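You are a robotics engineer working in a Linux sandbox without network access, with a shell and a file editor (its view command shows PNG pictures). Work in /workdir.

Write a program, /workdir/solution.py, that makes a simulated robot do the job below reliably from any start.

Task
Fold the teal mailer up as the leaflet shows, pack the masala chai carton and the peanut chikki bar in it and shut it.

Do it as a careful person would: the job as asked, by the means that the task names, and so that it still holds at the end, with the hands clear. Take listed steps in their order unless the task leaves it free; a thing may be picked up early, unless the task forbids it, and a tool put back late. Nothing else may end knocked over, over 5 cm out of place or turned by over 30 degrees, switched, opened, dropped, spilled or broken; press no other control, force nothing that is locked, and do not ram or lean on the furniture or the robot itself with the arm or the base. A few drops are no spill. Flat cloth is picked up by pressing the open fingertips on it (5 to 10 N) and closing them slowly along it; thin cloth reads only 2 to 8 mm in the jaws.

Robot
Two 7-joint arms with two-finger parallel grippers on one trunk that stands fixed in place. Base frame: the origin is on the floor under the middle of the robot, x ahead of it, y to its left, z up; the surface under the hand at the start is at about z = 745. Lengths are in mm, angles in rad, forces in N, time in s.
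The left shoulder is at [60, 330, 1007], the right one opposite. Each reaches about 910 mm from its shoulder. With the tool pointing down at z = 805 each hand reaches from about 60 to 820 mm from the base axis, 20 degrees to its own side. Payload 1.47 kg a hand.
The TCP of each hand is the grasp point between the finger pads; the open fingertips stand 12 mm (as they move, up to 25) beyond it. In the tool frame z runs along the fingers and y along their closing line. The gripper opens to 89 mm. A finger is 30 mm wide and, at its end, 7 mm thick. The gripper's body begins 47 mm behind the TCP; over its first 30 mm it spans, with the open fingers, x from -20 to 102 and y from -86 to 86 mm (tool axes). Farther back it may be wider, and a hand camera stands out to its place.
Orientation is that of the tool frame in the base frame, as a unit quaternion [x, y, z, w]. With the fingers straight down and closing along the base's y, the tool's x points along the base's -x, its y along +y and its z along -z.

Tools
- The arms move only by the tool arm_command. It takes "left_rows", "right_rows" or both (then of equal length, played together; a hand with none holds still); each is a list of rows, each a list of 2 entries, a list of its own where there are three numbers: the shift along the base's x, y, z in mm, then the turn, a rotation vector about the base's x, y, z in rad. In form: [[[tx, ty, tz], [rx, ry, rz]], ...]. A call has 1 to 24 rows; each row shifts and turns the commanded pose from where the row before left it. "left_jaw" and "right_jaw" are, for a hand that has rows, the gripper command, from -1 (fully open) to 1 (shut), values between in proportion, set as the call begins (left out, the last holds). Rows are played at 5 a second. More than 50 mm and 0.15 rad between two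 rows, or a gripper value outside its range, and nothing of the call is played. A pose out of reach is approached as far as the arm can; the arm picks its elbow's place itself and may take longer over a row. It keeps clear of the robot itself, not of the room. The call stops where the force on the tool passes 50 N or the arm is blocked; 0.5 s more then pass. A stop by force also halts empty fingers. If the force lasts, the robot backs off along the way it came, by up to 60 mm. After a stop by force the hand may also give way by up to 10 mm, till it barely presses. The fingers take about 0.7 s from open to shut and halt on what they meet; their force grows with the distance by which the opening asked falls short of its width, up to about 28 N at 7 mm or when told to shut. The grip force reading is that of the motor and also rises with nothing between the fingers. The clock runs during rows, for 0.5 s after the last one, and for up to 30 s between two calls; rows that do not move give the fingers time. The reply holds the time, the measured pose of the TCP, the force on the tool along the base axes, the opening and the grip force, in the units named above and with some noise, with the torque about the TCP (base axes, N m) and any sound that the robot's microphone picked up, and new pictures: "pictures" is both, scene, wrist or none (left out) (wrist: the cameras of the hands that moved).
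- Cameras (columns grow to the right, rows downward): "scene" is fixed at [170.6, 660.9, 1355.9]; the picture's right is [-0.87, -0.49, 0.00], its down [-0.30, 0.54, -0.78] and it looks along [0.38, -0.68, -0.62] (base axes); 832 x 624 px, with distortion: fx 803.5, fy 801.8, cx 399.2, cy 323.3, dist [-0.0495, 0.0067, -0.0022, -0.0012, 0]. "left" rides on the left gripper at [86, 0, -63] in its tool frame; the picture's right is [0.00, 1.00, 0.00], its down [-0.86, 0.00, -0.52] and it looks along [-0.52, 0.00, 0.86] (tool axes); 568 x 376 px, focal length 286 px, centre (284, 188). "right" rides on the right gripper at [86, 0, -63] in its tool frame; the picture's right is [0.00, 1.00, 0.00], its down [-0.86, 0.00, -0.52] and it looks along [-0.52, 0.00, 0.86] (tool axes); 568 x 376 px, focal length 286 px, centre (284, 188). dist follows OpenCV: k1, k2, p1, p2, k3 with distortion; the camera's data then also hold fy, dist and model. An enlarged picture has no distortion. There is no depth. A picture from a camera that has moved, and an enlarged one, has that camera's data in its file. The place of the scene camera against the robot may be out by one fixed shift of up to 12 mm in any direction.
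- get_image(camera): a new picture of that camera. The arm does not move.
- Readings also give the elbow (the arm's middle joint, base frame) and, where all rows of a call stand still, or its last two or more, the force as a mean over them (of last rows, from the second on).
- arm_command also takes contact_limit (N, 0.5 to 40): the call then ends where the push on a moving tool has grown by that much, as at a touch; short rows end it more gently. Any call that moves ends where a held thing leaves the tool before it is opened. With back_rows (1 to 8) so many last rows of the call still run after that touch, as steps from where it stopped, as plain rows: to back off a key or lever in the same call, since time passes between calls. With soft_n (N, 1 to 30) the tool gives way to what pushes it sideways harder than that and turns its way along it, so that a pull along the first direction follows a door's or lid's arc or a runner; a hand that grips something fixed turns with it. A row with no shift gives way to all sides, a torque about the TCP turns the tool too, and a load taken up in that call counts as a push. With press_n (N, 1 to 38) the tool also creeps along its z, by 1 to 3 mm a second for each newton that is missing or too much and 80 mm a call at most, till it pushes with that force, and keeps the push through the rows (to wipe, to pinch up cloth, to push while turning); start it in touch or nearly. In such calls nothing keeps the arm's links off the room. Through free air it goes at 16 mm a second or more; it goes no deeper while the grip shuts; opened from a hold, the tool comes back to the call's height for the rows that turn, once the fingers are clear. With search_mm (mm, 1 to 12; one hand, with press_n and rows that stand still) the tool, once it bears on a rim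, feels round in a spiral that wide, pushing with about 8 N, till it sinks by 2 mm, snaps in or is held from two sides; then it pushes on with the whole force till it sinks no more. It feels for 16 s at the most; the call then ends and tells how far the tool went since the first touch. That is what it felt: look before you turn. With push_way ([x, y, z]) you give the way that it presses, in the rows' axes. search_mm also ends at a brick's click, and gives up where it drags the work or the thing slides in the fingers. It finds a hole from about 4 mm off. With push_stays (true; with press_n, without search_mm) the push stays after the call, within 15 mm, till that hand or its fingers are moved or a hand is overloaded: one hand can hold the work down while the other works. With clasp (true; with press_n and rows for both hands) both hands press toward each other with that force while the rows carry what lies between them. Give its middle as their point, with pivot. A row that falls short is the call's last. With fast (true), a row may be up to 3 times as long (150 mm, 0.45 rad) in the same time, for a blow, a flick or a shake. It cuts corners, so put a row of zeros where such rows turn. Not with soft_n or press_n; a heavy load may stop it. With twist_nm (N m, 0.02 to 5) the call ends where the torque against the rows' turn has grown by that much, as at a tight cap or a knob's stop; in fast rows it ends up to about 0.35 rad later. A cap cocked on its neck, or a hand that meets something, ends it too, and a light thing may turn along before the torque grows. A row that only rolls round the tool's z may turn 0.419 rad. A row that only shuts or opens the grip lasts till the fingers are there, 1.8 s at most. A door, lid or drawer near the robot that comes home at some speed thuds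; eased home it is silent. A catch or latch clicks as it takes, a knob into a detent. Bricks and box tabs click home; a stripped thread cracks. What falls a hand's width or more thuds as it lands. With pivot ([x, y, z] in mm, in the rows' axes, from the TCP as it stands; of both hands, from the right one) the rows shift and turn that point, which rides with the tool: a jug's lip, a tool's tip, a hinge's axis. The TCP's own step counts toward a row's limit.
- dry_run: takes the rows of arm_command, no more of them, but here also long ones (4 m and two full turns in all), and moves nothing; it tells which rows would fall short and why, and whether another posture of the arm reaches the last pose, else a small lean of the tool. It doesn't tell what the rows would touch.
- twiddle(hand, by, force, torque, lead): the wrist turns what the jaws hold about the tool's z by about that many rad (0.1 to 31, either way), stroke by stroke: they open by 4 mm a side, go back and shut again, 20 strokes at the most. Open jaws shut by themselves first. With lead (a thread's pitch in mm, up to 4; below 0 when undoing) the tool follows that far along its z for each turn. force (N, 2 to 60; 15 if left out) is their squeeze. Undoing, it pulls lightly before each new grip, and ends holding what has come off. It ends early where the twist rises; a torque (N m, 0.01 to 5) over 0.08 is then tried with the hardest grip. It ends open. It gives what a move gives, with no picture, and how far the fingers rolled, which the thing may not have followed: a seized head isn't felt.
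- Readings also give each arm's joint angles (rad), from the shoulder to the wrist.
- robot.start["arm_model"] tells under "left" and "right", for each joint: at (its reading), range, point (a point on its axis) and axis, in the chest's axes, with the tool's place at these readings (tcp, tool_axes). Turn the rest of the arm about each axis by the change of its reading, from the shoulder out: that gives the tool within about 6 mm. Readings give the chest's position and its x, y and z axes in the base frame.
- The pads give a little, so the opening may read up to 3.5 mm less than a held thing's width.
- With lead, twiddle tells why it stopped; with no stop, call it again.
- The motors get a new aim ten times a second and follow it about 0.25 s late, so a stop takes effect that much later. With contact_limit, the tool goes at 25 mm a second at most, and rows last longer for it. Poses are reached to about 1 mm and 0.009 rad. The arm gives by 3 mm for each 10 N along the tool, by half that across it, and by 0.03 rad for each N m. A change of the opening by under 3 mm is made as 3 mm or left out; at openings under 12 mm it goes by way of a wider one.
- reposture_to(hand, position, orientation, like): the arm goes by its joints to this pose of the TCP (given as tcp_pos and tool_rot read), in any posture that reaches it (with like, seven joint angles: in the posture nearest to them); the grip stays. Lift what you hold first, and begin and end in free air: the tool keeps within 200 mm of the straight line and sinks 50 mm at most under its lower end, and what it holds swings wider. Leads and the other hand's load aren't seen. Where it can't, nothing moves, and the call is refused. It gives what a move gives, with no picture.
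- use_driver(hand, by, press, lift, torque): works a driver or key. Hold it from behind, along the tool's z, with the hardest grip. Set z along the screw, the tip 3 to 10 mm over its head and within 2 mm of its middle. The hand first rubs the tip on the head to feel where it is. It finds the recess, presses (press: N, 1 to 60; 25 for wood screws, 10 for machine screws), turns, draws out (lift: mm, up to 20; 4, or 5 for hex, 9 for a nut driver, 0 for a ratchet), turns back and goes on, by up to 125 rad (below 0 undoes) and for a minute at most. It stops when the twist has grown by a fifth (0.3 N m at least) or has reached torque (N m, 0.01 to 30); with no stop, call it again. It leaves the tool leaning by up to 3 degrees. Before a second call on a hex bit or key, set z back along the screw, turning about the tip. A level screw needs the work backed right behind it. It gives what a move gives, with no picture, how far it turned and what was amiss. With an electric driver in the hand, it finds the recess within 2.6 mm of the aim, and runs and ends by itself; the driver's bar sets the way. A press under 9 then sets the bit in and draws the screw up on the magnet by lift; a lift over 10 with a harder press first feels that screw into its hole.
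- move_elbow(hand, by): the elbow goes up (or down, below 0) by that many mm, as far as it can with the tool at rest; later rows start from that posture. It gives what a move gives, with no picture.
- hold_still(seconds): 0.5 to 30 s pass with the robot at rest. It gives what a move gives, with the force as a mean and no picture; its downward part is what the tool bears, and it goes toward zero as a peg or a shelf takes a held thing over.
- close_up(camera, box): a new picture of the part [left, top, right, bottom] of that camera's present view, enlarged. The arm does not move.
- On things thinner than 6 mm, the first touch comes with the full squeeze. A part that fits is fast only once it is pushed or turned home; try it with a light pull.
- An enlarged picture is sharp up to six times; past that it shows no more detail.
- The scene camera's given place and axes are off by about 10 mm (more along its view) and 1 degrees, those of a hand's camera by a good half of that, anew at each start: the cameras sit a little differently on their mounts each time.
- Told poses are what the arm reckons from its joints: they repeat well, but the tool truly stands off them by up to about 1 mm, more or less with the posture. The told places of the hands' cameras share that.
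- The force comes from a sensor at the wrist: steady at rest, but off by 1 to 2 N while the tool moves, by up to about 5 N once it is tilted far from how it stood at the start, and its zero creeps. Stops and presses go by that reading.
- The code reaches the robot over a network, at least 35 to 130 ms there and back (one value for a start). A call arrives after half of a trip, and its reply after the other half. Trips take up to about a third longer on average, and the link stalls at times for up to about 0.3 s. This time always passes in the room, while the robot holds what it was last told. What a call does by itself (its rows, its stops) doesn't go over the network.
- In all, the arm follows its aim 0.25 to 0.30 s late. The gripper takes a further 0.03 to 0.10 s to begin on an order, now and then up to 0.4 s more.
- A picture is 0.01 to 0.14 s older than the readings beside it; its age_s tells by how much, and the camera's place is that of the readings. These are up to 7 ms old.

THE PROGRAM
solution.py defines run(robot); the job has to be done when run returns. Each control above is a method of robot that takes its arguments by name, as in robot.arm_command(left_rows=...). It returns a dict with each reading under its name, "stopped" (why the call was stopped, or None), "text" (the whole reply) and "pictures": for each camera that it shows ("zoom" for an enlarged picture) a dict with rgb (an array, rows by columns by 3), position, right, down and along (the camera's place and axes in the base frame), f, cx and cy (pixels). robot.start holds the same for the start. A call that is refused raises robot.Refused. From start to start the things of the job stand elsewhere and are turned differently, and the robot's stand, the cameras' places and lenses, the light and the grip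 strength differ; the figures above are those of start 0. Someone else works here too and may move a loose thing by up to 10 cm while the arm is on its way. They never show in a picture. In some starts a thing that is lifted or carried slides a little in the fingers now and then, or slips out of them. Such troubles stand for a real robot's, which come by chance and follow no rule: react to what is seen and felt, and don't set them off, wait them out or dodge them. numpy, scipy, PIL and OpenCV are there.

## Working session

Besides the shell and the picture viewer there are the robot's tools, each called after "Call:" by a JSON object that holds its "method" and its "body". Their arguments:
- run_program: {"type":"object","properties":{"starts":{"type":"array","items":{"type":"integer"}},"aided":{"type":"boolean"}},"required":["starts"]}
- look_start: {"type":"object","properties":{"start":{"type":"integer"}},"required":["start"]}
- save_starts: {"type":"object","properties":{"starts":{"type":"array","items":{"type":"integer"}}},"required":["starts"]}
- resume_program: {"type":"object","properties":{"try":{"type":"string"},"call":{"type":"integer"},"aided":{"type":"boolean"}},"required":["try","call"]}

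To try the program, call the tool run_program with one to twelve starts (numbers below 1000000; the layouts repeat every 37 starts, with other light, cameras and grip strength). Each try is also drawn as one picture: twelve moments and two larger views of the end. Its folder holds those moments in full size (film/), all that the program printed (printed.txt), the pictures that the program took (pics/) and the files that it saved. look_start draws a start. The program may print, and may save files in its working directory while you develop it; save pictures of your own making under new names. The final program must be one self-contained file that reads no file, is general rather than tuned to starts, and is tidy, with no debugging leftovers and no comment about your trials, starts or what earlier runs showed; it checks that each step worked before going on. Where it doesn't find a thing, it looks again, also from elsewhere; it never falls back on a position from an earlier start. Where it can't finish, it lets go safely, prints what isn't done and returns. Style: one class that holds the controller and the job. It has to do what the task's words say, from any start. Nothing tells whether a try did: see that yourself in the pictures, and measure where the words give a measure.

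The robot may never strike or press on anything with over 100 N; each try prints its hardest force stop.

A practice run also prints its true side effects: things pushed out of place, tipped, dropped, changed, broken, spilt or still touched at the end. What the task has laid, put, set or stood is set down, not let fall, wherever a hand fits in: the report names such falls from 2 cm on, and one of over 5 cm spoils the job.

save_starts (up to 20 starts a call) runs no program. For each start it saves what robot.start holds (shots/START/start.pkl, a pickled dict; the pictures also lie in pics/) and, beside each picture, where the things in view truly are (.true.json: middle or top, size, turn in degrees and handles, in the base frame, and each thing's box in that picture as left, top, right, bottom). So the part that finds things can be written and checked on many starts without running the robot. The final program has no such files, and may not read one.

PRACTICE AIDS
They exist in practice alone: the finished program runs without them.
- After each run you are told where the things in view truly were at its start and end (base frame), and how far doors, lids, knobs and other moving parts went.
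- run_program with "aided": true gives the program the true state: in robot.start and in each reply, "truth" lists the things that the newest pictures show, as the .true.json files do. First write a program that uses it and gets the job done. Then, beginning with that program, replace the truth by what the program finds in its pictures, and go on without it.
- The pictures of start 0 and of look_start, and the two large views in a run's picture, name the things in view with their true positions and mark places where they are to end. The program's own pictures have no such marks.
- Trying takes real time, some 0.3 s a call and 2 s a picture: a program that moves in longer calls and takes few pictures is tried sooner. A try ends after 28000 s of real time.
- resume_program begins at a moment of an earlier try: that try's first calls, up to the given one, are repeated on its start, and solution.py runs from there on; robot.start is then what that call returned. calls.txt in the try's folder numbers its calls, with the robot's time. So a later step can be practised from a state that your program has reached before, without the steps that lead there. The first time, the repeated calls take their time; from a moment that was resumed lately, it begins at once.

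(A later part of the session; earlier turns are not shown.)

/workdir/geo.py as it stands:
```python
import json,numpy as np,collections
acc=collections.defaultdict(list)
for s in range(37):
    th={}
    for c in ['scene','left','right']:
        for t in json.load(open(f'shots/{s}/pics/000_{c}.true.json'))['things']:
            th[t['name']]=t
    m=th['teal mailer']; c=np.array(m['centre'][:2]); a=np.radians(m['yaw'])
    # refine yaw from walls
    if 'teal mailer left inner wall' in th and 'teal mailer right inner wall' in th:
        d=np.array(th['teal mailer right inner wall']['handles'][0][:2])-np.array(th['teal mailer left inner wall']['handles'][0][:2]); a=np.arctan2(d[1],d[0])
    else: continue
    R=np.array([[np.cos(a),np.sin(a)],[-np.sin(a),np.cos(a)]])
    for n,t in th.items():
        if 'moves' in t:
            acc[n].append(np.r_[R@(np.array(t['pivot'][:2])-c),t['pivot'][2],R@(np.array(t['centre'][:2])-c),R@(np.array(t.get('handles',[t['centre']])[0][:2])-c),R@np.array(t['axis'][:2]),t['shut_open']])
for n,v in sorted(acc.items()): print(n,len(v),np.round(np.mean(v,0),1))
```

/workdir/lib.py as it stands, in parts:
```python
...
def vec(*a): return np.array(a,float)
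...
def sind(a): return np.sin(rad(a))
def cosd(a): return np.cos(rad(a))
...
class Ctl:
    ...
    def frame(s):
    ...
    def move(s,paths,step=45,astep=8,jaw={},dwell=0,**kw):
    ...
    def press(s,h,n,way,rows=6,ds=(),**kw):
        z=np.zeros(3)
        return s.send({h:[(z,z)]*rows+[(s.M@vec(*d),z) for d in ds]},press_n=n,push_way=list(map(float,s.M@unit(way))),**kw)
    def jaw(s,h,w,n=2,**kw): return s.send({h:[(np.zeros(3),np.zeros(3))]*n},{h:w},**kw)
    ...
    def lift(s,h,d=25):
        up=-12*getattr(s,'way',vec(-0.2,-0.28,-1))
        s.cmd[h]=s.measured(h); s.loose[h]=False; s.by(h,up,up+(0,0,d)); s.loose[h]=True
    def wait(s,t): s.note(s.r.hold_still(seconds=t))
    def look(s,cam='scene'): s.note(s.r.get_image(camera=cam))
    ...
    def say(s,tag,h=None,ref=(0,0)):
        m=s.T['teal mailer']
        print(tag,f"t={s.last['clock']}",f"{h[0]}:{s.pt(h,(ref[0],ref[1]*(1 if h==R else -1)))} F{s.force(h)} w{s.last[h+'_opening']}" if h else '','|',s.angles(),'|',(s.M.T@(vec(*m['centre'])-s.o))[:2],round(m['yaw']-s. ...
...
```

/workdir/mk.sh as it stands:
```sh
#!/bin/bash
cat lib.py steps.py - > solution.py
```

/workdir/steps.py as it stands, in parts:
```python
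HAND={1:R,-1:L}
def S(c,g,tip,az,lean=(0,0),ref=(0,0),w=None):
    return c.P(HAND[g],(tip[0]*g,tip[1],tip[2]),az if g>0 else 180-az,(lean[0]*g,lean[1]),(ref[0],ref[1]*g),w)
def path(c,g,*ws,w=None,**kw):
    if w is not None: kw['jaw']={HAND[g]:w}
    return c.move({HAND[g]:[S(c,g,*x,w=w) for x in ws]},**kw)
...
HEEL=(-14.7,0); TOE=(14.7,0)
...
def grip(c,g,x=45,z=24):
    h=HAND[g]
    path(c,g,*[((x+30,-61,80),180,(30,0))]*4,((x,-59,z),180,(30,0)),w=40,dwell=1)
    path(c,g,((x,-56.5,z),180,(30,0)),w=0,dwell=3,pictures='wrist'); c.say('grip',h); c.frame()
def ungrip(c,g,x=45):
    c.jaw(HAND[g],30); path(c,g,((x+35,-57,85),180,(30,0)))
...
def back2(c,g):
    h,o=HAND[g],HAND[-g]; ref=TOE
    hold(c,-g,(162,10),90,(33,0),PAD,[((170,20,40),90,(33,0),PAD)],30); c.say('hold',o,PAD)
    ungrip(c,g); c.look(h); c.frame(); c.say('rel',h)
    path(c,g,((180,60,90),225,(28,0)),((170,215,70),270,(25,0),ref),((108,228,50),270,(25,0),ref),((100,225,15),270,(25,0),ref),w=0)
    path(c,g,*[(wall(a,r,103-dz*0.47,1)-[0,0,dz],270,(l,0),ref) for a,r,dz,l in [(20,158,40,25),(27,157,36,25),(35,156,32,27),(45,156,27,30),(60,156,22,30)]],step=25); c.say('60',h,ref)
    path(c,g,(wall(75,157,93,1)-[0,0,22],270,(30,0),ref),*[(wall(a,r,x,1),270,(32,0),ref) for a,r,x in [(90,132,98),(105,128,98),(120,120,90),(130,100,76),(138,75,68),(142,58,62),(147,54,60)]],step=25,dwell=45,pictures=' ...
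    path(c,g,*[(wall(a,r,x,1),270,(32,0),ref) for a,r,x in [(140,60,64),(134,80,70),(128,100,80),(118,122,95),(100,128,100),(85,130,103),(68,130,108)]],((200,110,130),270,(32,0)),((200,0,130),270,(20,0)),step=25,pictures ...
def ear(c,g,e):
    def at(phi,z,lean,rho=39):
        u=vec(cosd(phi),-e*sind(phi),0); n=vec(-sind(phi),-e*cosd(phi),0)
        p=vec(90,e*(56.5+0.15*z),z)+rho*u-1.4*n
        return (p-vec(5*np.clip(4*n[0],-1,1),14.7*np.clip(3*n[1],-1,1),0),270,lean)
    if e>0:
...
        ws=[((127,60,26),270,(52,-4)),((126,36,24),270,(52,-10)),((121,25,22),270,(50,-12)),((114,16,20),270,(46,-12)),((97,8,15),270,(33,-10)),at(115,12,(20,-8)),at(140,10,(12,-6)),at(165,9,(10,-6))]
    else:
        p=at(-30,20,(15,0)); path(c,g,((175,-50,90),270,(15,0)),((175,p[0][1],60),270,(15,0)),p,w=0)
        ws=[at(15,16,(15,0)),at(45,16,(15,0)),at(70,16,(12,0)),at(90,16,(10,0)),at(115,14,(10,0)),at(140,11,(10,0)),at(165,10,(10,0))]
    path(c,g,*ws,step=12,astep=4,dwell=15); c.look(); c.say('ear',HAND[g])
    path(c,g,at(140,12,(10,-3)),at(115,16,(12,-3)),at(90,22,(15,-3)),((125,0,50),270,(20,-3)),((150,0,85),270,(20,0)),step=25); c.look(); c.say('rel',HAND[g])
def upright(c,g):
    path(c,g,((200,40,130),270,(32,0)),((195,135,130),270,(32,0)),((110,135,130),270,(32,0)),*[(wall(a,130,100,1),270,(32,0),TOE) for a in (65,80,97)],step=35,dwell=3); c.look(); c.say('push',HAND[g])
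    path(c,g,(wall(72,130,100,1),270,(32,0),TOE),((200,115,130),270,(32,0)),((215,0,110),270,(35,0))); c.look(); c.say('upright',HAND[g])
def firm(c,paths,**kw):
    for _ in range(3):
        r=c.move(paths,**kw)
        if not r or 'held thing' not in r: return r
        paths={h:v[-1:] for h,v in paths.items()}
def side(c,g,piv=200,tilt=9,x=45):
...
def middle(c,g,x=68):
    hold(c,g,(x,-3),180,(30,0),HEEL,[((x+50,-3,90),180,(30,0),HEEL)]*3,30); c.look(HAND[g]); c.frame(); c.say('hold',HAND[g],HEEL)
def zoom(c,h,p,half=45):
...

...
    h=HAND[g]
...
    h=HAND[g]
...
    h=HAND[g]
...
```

View /workdir/runs/045_start11/film.png

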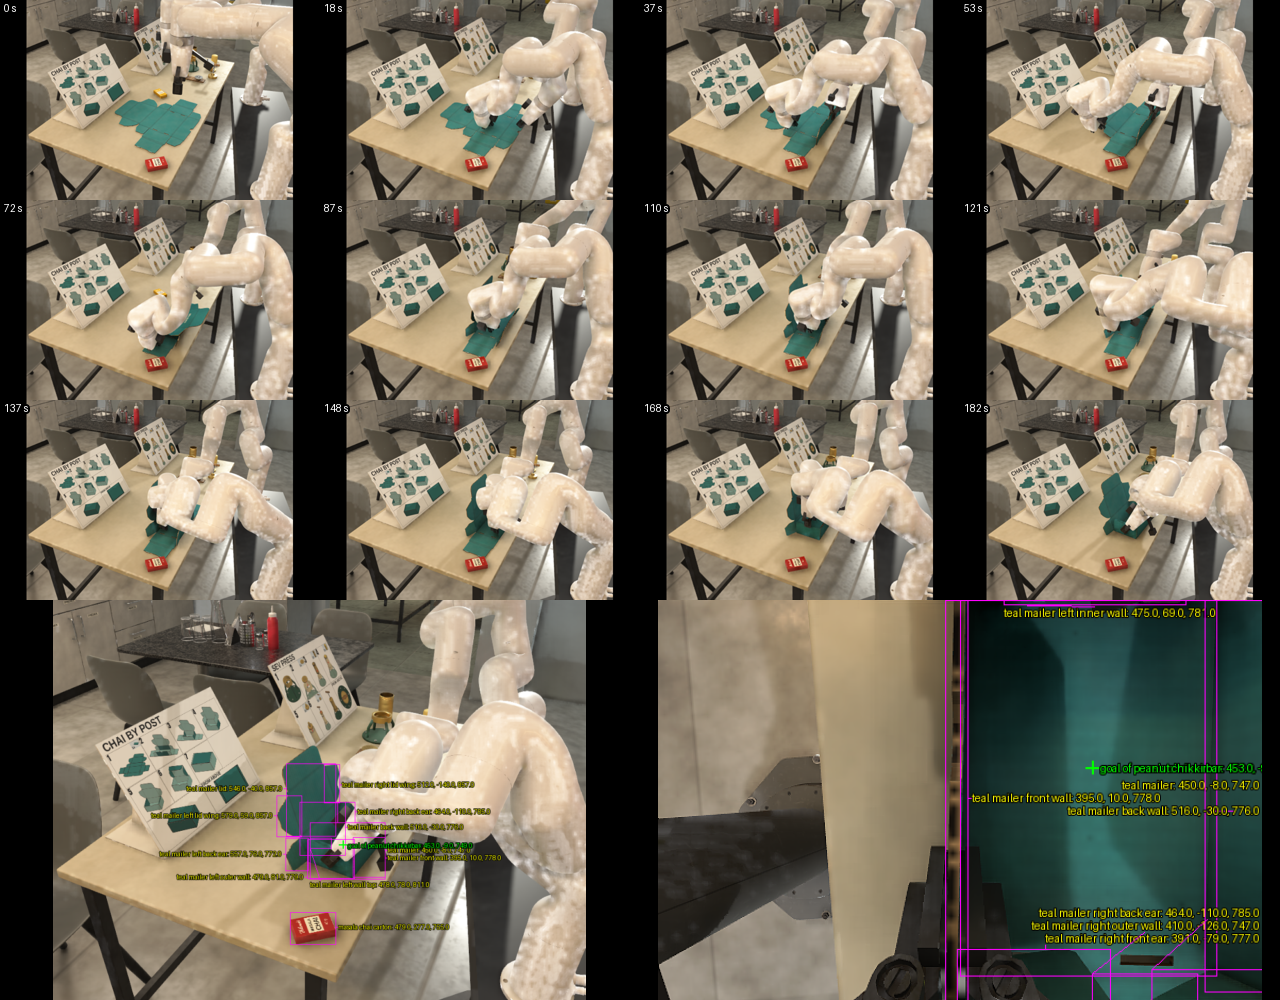

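```bash
cd /workdir && python - <<'EOF'
import json,glob
for n in (0,11,5):
    t=json.load(open(glob.glob(f'shots/{n}/pics/*scene*.true.json')[0]))
    for x in (t if isinstance(t,list) else t.get('things',t)):
        if 'chai' in x['name'] or 'chikki' in x['name']: print(n,x)
s=open('steps.py').read()
s=s.replace("(140,75,68),(146,56,62),(154,54,60)]],step=25,dwell=25","(138,75,68),(142,58,62),(147,54,60)]],step=25,dwell=45")
s=s.replace("path(c,g,((190,20,80),270,(35,-8)),((180,95,60),270,(52,-8)),((135,100,32),270,(52,-4)),((127,90,28),270,(52,-4)),w=0)",
            "path(c,g,((190,20,80),270,(35,-8)),((185,115,55),270,(52,-8)),((170,120,40),270,(52,-4)),((130,118,28),270,(52,-4)),((127,100,28),270,(52,-4)),w=0)")
s+='''
def pack(c,g,name,X):
    h=HAND[g]; c.look(); c.look(h); c.frame(); t=c.T[name]; W=min(t['size'][:2]); p=c.M.T@(vec(*t['centre'])-c.o)*[g,1,1]
    a=t['yaw']-c.yaw+(90 if t['size'][0]<t['size'][1] else 0); a=a if g>0 else 180-a; az=110+(a-110)%180
    path(c,g,((p[0],p[1],130),az),((p[0],p[1],60),az),((p[0],p[1],4),az),w=W+25,dwell=1)
    path(c,g,((p[0],p[1],4),az),w=W-4,dwell=3); c.say('grip',h); print(c.last[h+'_grasp_force'])
    path(c,g,((p[0],p[1],105),az),((p[0],p[1],110),az),((150,-10,110),270),((X,-5,105),270),((X,-5,100),270),((X,-5,14),270),dwell=1); c.say('over',h)
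    path(c,g,((X,-5,3),270),step=3,contact_limit=4); c.say('down',h)
    c.jaw(h,W+8); path(c,g,((X,-5,100),270),((X,-5,105),270),((170,-10,130),225,(15,0)),pictures='wrist'); c.say('packed',h); print(c.M.T@(vec(*c.T[name]['centre'])-c.o),c.T[name]['yaw']-c.yaw)
def top(c,g,y=-15):
    h=HAND[g]
    path(c,g,((170,-30,130),90,(15,0),HEEL),((120,-30,110),0,(15,0),HEEL),((87,y-10,85),0,(15,0),HEEL),((87,y,72),0,(15,0),HEEL),w=0,dwell=1)
    c.press(h,20,(0,0,-1),8,push_stays=True); c.look(h); c.frame(); c.say('top',h,HEEL)
def onlid(a,s,f=0,r=0,t=1.4): return vec(56.5-s*sind(a)-r*sind(a+f)+t*cosd(a+f),64.7+s*cosd(a)+r*cosd(a+f)+t*sind(a+f))
def flap(c,g,end=120):
    h=HAND[g]; at=lambda f,a=12,r=45:((45,*(onlid(a,109.6,f,r)+[4.2*np.clip(3*cosd(a+f),-1,1),0])),0,(20,0),TOE)
    path(c,g,((170,-10,200),90,(20,0)),((150,20,265),0,(20,0)),((45,85,260),0,(20,0),TOE),((45,85,215),0,(20,0),TOE),w=0)
    path(c,g,*[at(f) for f in (0,20,40,60,80,100,end)],step=15,dwell=15); c.look(); c.say('flap',h)
    path(c,g,*[at(f,12,50) for f in (100,80,60)],((45,10,250),0,(20,0)),((190,30,240),0,(30,0))); c.look(); c.say('rel',h)
def wing(c,g,end=175):
    h=HAND[g]
    def at(phi,lean,a=5,rho=40):
        y,z=onlid(a,55,t=0)
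        return ((82.3+rho*cosd(phi)+1.4*sind(phi),y-rho*sind(phi)+1.4*cosd(phi)+4.2*np.clip(3*cosd(phi),-1,1),z),0,lean,HEEL)
    path(c,g,((190,80,160),0,(45,0)),((160,85,125),0,(45,0),HEEL),((122,85,120),0,(45,0),HEEL),w=0)
    path(c,g,*[at(p,(45,0),10) for p in (0,25,50,70,90)],step=12); c.look(); c.say('wing',h)
    path(c,g,at(115,(45,-8)),at(140,(42,-16),2),at(160,(40,-22),0),at(end,(40,-24),-3),step=12,dwell=20); c.look(); c.say('wing',h)
    path(c,g,at(150,(42,-20)),at(120,(45,-10)),at(90,(45,0)),at(60,(45,0),rho=50),((170,-20,140),0,(35,0)),step=20); c.look(); c.say('rel',h)
def shut(c,g,X=25):
    h=HAND[g]
    def at(a,s,w,l=0,dy=0,dz=0): return S(c,g,(X,*(onlid(a,s)+[dy,dz])),0,(0,-l),(0,-w/2),w)
    path(c,g,((150,0,250),0,(10,0)),w=88)
    c.move({h:[at(0,88,88,dy=12,dz=100),at(0,88,88,dy=12,dz=95),at(0,88,88,dy=12)]},dwell=1); c.look(); c.say('cage',h)
    c.move({h:[at(a,s,88) for a,s in [(5,88),(20,84),(35,76),(45,68),(52,62)]]},step=15,pictures='wrist'); c.look(); c.say('52',h)
    for w in (76,64,54,46):
        firm(c,{h:[at(52,62,w)]},jaw={h:w},dwell=1,pictures='wrist'); c.say(f'w{w}',h)
    firm(c,{h:[at(a,62,46,a-52) for a in (58,64,70)]},step=5,pictures='wrist'); c.say('70',h)
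    for w,l in ((58,12),(70,6),(80,0)):
        firm(c,{h:[at(72,62,w,l)]},jaw={h:w},dwell=1,pictures='wrist'); c.say(f'w{w}',h)
    firm(c,{h:[at(a,s,80) for a,s in [(78,66),(84,70),(91,72)]]},step=5,dwell=5,pictures='wrist'); c.say('91',h)
    c.move({h:[at(91,72,80,dz=50)]},dwell=5,pictures='both'); c.say('up',h)
'''
open('steps.py','w').write(s)
EOF
./mk.sh <<'EOF'
def job(c):
    c.w={L:0,R:0}; c.look(R); c.frame(); g=1
    back2(c,g); c.look(R); c.frame()
    c.lift(L,30); path(c,-1,((180,0,110),135,(30,0))); middle(c,-1)
    ear(c,g,1); ear(c,g,-1)
    c.lift(HAND[-g],30); path(c,-g,((150,-3,110),180,(30,0)),((190,0,110),270,(25,0)))
    path(c,g,((150,-3,110),225,(25,0))); c.look(HAND[g]); c.frame(); middle(c,g,55)
    ear(c,-g,1); ear(c,-g,-1)
    c.lift(HAND[g],30); path(c,g,((110,-3,100),180,(30,0))); c.look(HAND[g]); c.frame(); grip(c,g); upright(c,-g)
    side(c,-g)
    ungrip(c,g); path(c,g,((180,-20,120),225,(30,0)),((220,0,110),270,(35,0)),w=0)
    path(c,-g,((110,-40,120),225,(20,0))); c.look(HAND[-g]); c.frame(); grip(c,-g)
    side(c,g,95,11)
    ungrip(c,-g); path(c,-g,((170,-30,150),200,(15,0))); path(c,g,((200,-20,150),250)); c.look(); c.say('end')
    pack(c,-1,'masala chai carton',24); pack(c,1,'peanut chikki bar',35)
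EOF
```

```text
0 {'name': 'masala chai carton', 'centre': [522.0, 356.0, 755.0], 'size': [50.0, 80.0, 20.0], 'yaw': -132.0, 'tilt': 0, 'foot_top_z': [745.0, 765.0], 'box': [173, 495, 247, 594]}
0 {'name': 'peanut chikki bar', 'centre': [559.0, -212.0, 753.0], 'size': [42.0, 80.0, 17.0], 'yaw': -103.0, 'tilt': 0, 'foot_top_z': [745.0, 762.0], 'box': [418, 214, 482, 253]}
11 {'name': 'masala chai carton', 'centre': [479.0, 277.0, 755.0], 'size': [50.0, 80.0, 20.0], 'yaw': -63.0, 'tilt': 0, 'foot_top_z': [745.0, 765.0], 'box': [370, 487, 441, 537]}
11 {'name': 'peanut chikki bar', 'centre': [570.0, -272.0, 753.0], 'size': [42.0, 80.0, 17.0], 'yaw': -136.0, 'tilt': 0, 'foot_top_z': [745.0, 762.0], 'box': [397, 276, 439, 308]}
5 {'name': 'masala chai carton', 'centre': [397.0, 399.0, 755.0], 'size': [50.0, 80.0, 20.0], 'yaw': 147.0, 'tilt': 0, 'foot_top_z': [745.0, 765.0], 'box': [273, 263, 319, 308]}
5 {'name': 'peanut chikki bar', 'centre': [741.0, -54.0, 753.0], 'size': [42.0, 80.0, 17.0], 'yaw': -80.0, 'tilt': 0, 'foot_top_z': [745.0, 762.0], 'box': [602, 478, 699, 537]}
```

Call:
{"method": "resume_program", "body": {"try": "034_start11", "call": 29, "aided": true}}

```text
start 11: the program ran to its end; ended at 149 s after 46 calls; force stops 1, the hardest at 50 N; side effects: gift box is still touched; gift box right front ear is still touched; picture: runs/046_start11/film.png
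truly, at the start (base frame, mm): teal mailer middle [475.0, -18.0, 746.0], turned -109.0 degrees; masala chai carton middle [479.0, 277.0, 755.0], turned -63.0 degrees; teal mailer inside top [479.0, -19.0, 748.0], turned -109.0 degrees; peanut chikki bar middle [570.0, -272.0, 753.0], turned -136.0 degrees; teal mailer right lid wing middle [606.0, -174.0, 746.0], turned to 0.0 degrees (shut 90.0, open 0.0); teal mailer right back ear middle [519.0, -154.0, 746.0], turned to 0.0 degrees (shut 90.0, open 0.0); teal mailer right inner wall middle [412.0, -201.0, 746.0], turned to 0.0 degrees (shut 90.0, open 0.0); teal mailer right wall top middle [423.0, -169.0, 746.0], turned to 0.0 degrees (shut 90.0, open 0.0); teal mailer right outer wall middle [434.0, -136.0, 746.0], turned to -0.0 degrees (shut 90.0, open 0.0); teal mailer lid middle [640.0, -74.0, 746.0], turned to -0.0 degrees (shut 90.0, open 0.0); brass sev die middle [458.0, -519.0, 767.0], turned -13.0 degrees; teal mailer back wall middle [558.0, -46.0, 746.0], turned to -0.0 degrees (shut 90.0, open 0.0); teal mailer left front ear middle [430.0, 119.0, 746.0], turned to -0.0 degrees (shut 90.0, open 0.0); teal mailer tuck flap middle [718.0, -101.0, 746.0], turned to -0.0 degrees (shut 90.0, open 0.0); die rest middle [414.0, -509.0, 755.0], turned -103.0 degrees; steel gathiya die middle [369.0, -498.0, 767.0], turned -13.0 degrees
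truly, at the end (base frame, mm): teal mailer middle [445.0, -4.0, 746.0], turned -103.0 degrees; masala chai carton middle [479.0, 277.0, 755.0], turned -63.0 degrees; teal mailer inside top [449.0, -5.0, 748.0], turned -103.0 degrees; teal mailer left front ear middle [403.0, 123.0, 774.0], turned to -10.7 degrees (shut 90.0, open 0.0); teal mailer back wall middle [509.0, -19.0, 777.0], turned to 73.6 degrees (shut 90.0, open 0.0); teal mailer front wall middle [382.0, 11.0, 777.0], turned to 74.3 degrees (shut 90.0, open 0.0); teal mailer left wall top middle [481.0, 152.0, 747.0], turned to -0.2 degrees (shut 90.0, open 0.0); teal mailer left outer wall middle [473.0, 118.0, 747.0], turned to 0.0 degrees (shut 90.0, open 0.0); teal mailer left inner wall middle [489.0, 185.0, 747.0], turned to 0.3 degrees (shut 90.0, open 0.0); teal mailer lid middle [532.0, -24.0, 860.0], turned to 0.2 degrees (shut 90.0, open 0.0); teal mailer right lid wing middle [506.0, -126.0, 861.0], turned to 7.7 degrees (shut 90.0, open 0.0); teal mailer left back ear middle [505.0, 73.0, 782.0], turned to 94.0 degrees (shut 90.0, open 0.0); teal mailer left lid wing middle [556.0, 79.0, 860.0], turned to 0.4 degrees (shut 90.0, open 0.0); teal mailer tuck flap middle [555.0, -29.0, 939.0], turned to 0.0 degrees (shut 90.0, open 0.0)
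truly, parts that move: teal mailer right lid wing turns from 90 (shut) to 0 (open) degrees: 0 at the start, 0 to 7.7 on the way, 7.7 at the end; teal mailer right back ear turns from 90 (shut) to 0 (open) degrees: 0 at the start, -30.2 to 150.6 on the way, 84.1 at the end; teal mailer right inner wall turns from 90 (shut) to 0 (open) degrees: 0 at the start, 0 to 0 on the way, 0 at the end; teal mailer right wall top turns from 90 (shut) to 0 (open) degrees: 0 at the start, 0 to 0.3 on the way, 0.3 at the end; teal mailer right outer wall turns from 90 (shut) to 0 (open) degrees: -0 at the start, -0 to 0.8 on the way, 0 at the end; teal mailer lid turns from 90 (shut) to 0 (open) degrees: -0 at the start, -0 to 6.4 on the way, 0.2 at the end; teal mailer back wall turns from 90 (shut) to 0 (open) degrees: -0 at the start, -0 to 148.8 on the way, 73.6 at the end; teal mailer left front ear turns from 90 (shut) to 0 (open) degrees: -0 at the start, -10.7 to -0 on the way, -10.7 at the end
hold t=56.4 l:[-161.9    9.     0.9] F[ 1.3 -4.9 33.5] w0.0 | B=25 F=90 lfe=-10 rfe=-10 rO=1 | [ 0.4 -0.1] 0 
rel t=59.3 r:[ 78.9 -56.9  84.6] F[-0.2  0.  -0.2] w30.0 | F=84 lfe=-10 rfe=-10 | [ 0.5 -0.1] 0 
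60 t=66.9 r:[ 92.5 135.9 114. ] F[-0.1  0.8 -0.1] w0.0 | B=56 F=84 lfe=-10 lO=1 lid=6 rw=3 | [ 0.5 -0.1] 0 1
146 t=80.4 r:[58.  14.2 35. ] F[0.5 0.8 9.8] w0.0 | B=149 lbe=-30 lfe=-10 lid=1 rbe=-30 rfe=-10 rw=1 | [-3.4  6. ] 2 
rel t=85.0 r:[198.5 -15.4 129. ] F[0.1 0.  0. ] w0.0 | lbe=-14 lfe=-10 rbe=-14 rfe=-10 rw=1 | [-3.4  6. ] 2 
hold t=93.6 l:[-67.9  -3.5   2. ] F[ 0.4 -6.4 34.4] w0.0 | B=88 F=84 lbe=-14 lfe=-10 lid=1 rw=1 | [ 0.3 -0.4] 0 
ear t=106.6 r:[57.2 30.7  8.7] F[ 0.8 -0.5 -0.3] w0.0 | B=79 F=84 lbe=-14 lfe=-10 rbe=151 rfe=-10 rw=8 | [-5.1  4.4] 2 
rel t=109.6 r:[148.8   0.5  84.5] F[ 0.4  0.1 -0.1] w0.0 | B=72 F=84 lbe=-14 lfe=-10 rbe=87 rfe=-10 rw=8 | [-4.4  5.6] 3 
ear t=118.6 r:[ 56.6 -30.3  10.6] F[-0.4  2.5  2. ] w0.0 | B=72 F=74 lbe=-14 lfe=-10 rbe=87 rfe=172 | [-4.1  4.6] 2 
rel t=120.7 r:[149.6   0.4  84.6] F[-0.  -0.2 -0.3] w0.0 | B=72 F=74 lbe=-14 lfe=-10 rbe=87 rfe=99 rw=8 | [-4.1  4.6] 2 
hold t=133.1 r:[54.8  1.1  2.6] F[-1.4 -3.4 32.6] w0.0 | B=73 F=72 lbe=-14 lfe=-10 rbe=87 rfe=97 rw=8 | [0.4 0.1] 0 
ear t=144.3 l:[-57.7  32.7  10.3] F[-0.  -1.1  0.2] w0.0 | B=73 F=72 lbe=164 lfe=-10 rbe=86 rfe=97 | [0.4 0.1] 0 
rel t=147.2 l:[-150.2    1.5   86.2] F[ 0.  -0.6  0.5] w0.0 | B=73 F=72 lbe=94 lfe=-10 rbe=86 rfe=97 | [0.4 0.1] 0 
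   ! ['stopped in row 6 (right hand): the force on the tool passed its limit at 50 N (the readings are from after the stop); the commanded pose is now the measured one']
STOP t=149.2 l:[-140.7  -91.3   31.4] F[ 0.1 -0.3  0.6] w0.0 | B=74 F=74 lbe=94 lfe=-11 rbe=84 rfe=100 rw=8 | [ 7.7 -0.2] 1 
STOP t=149.2 r:[44.8  2.9 10.7] F[-0.8  0.5  0.6] w0.0 | B=74 F=74 lbe=94 lfe=-11 rbe=84 rfe=100 rw=8 | [ 7.7 -0.2] 1
```

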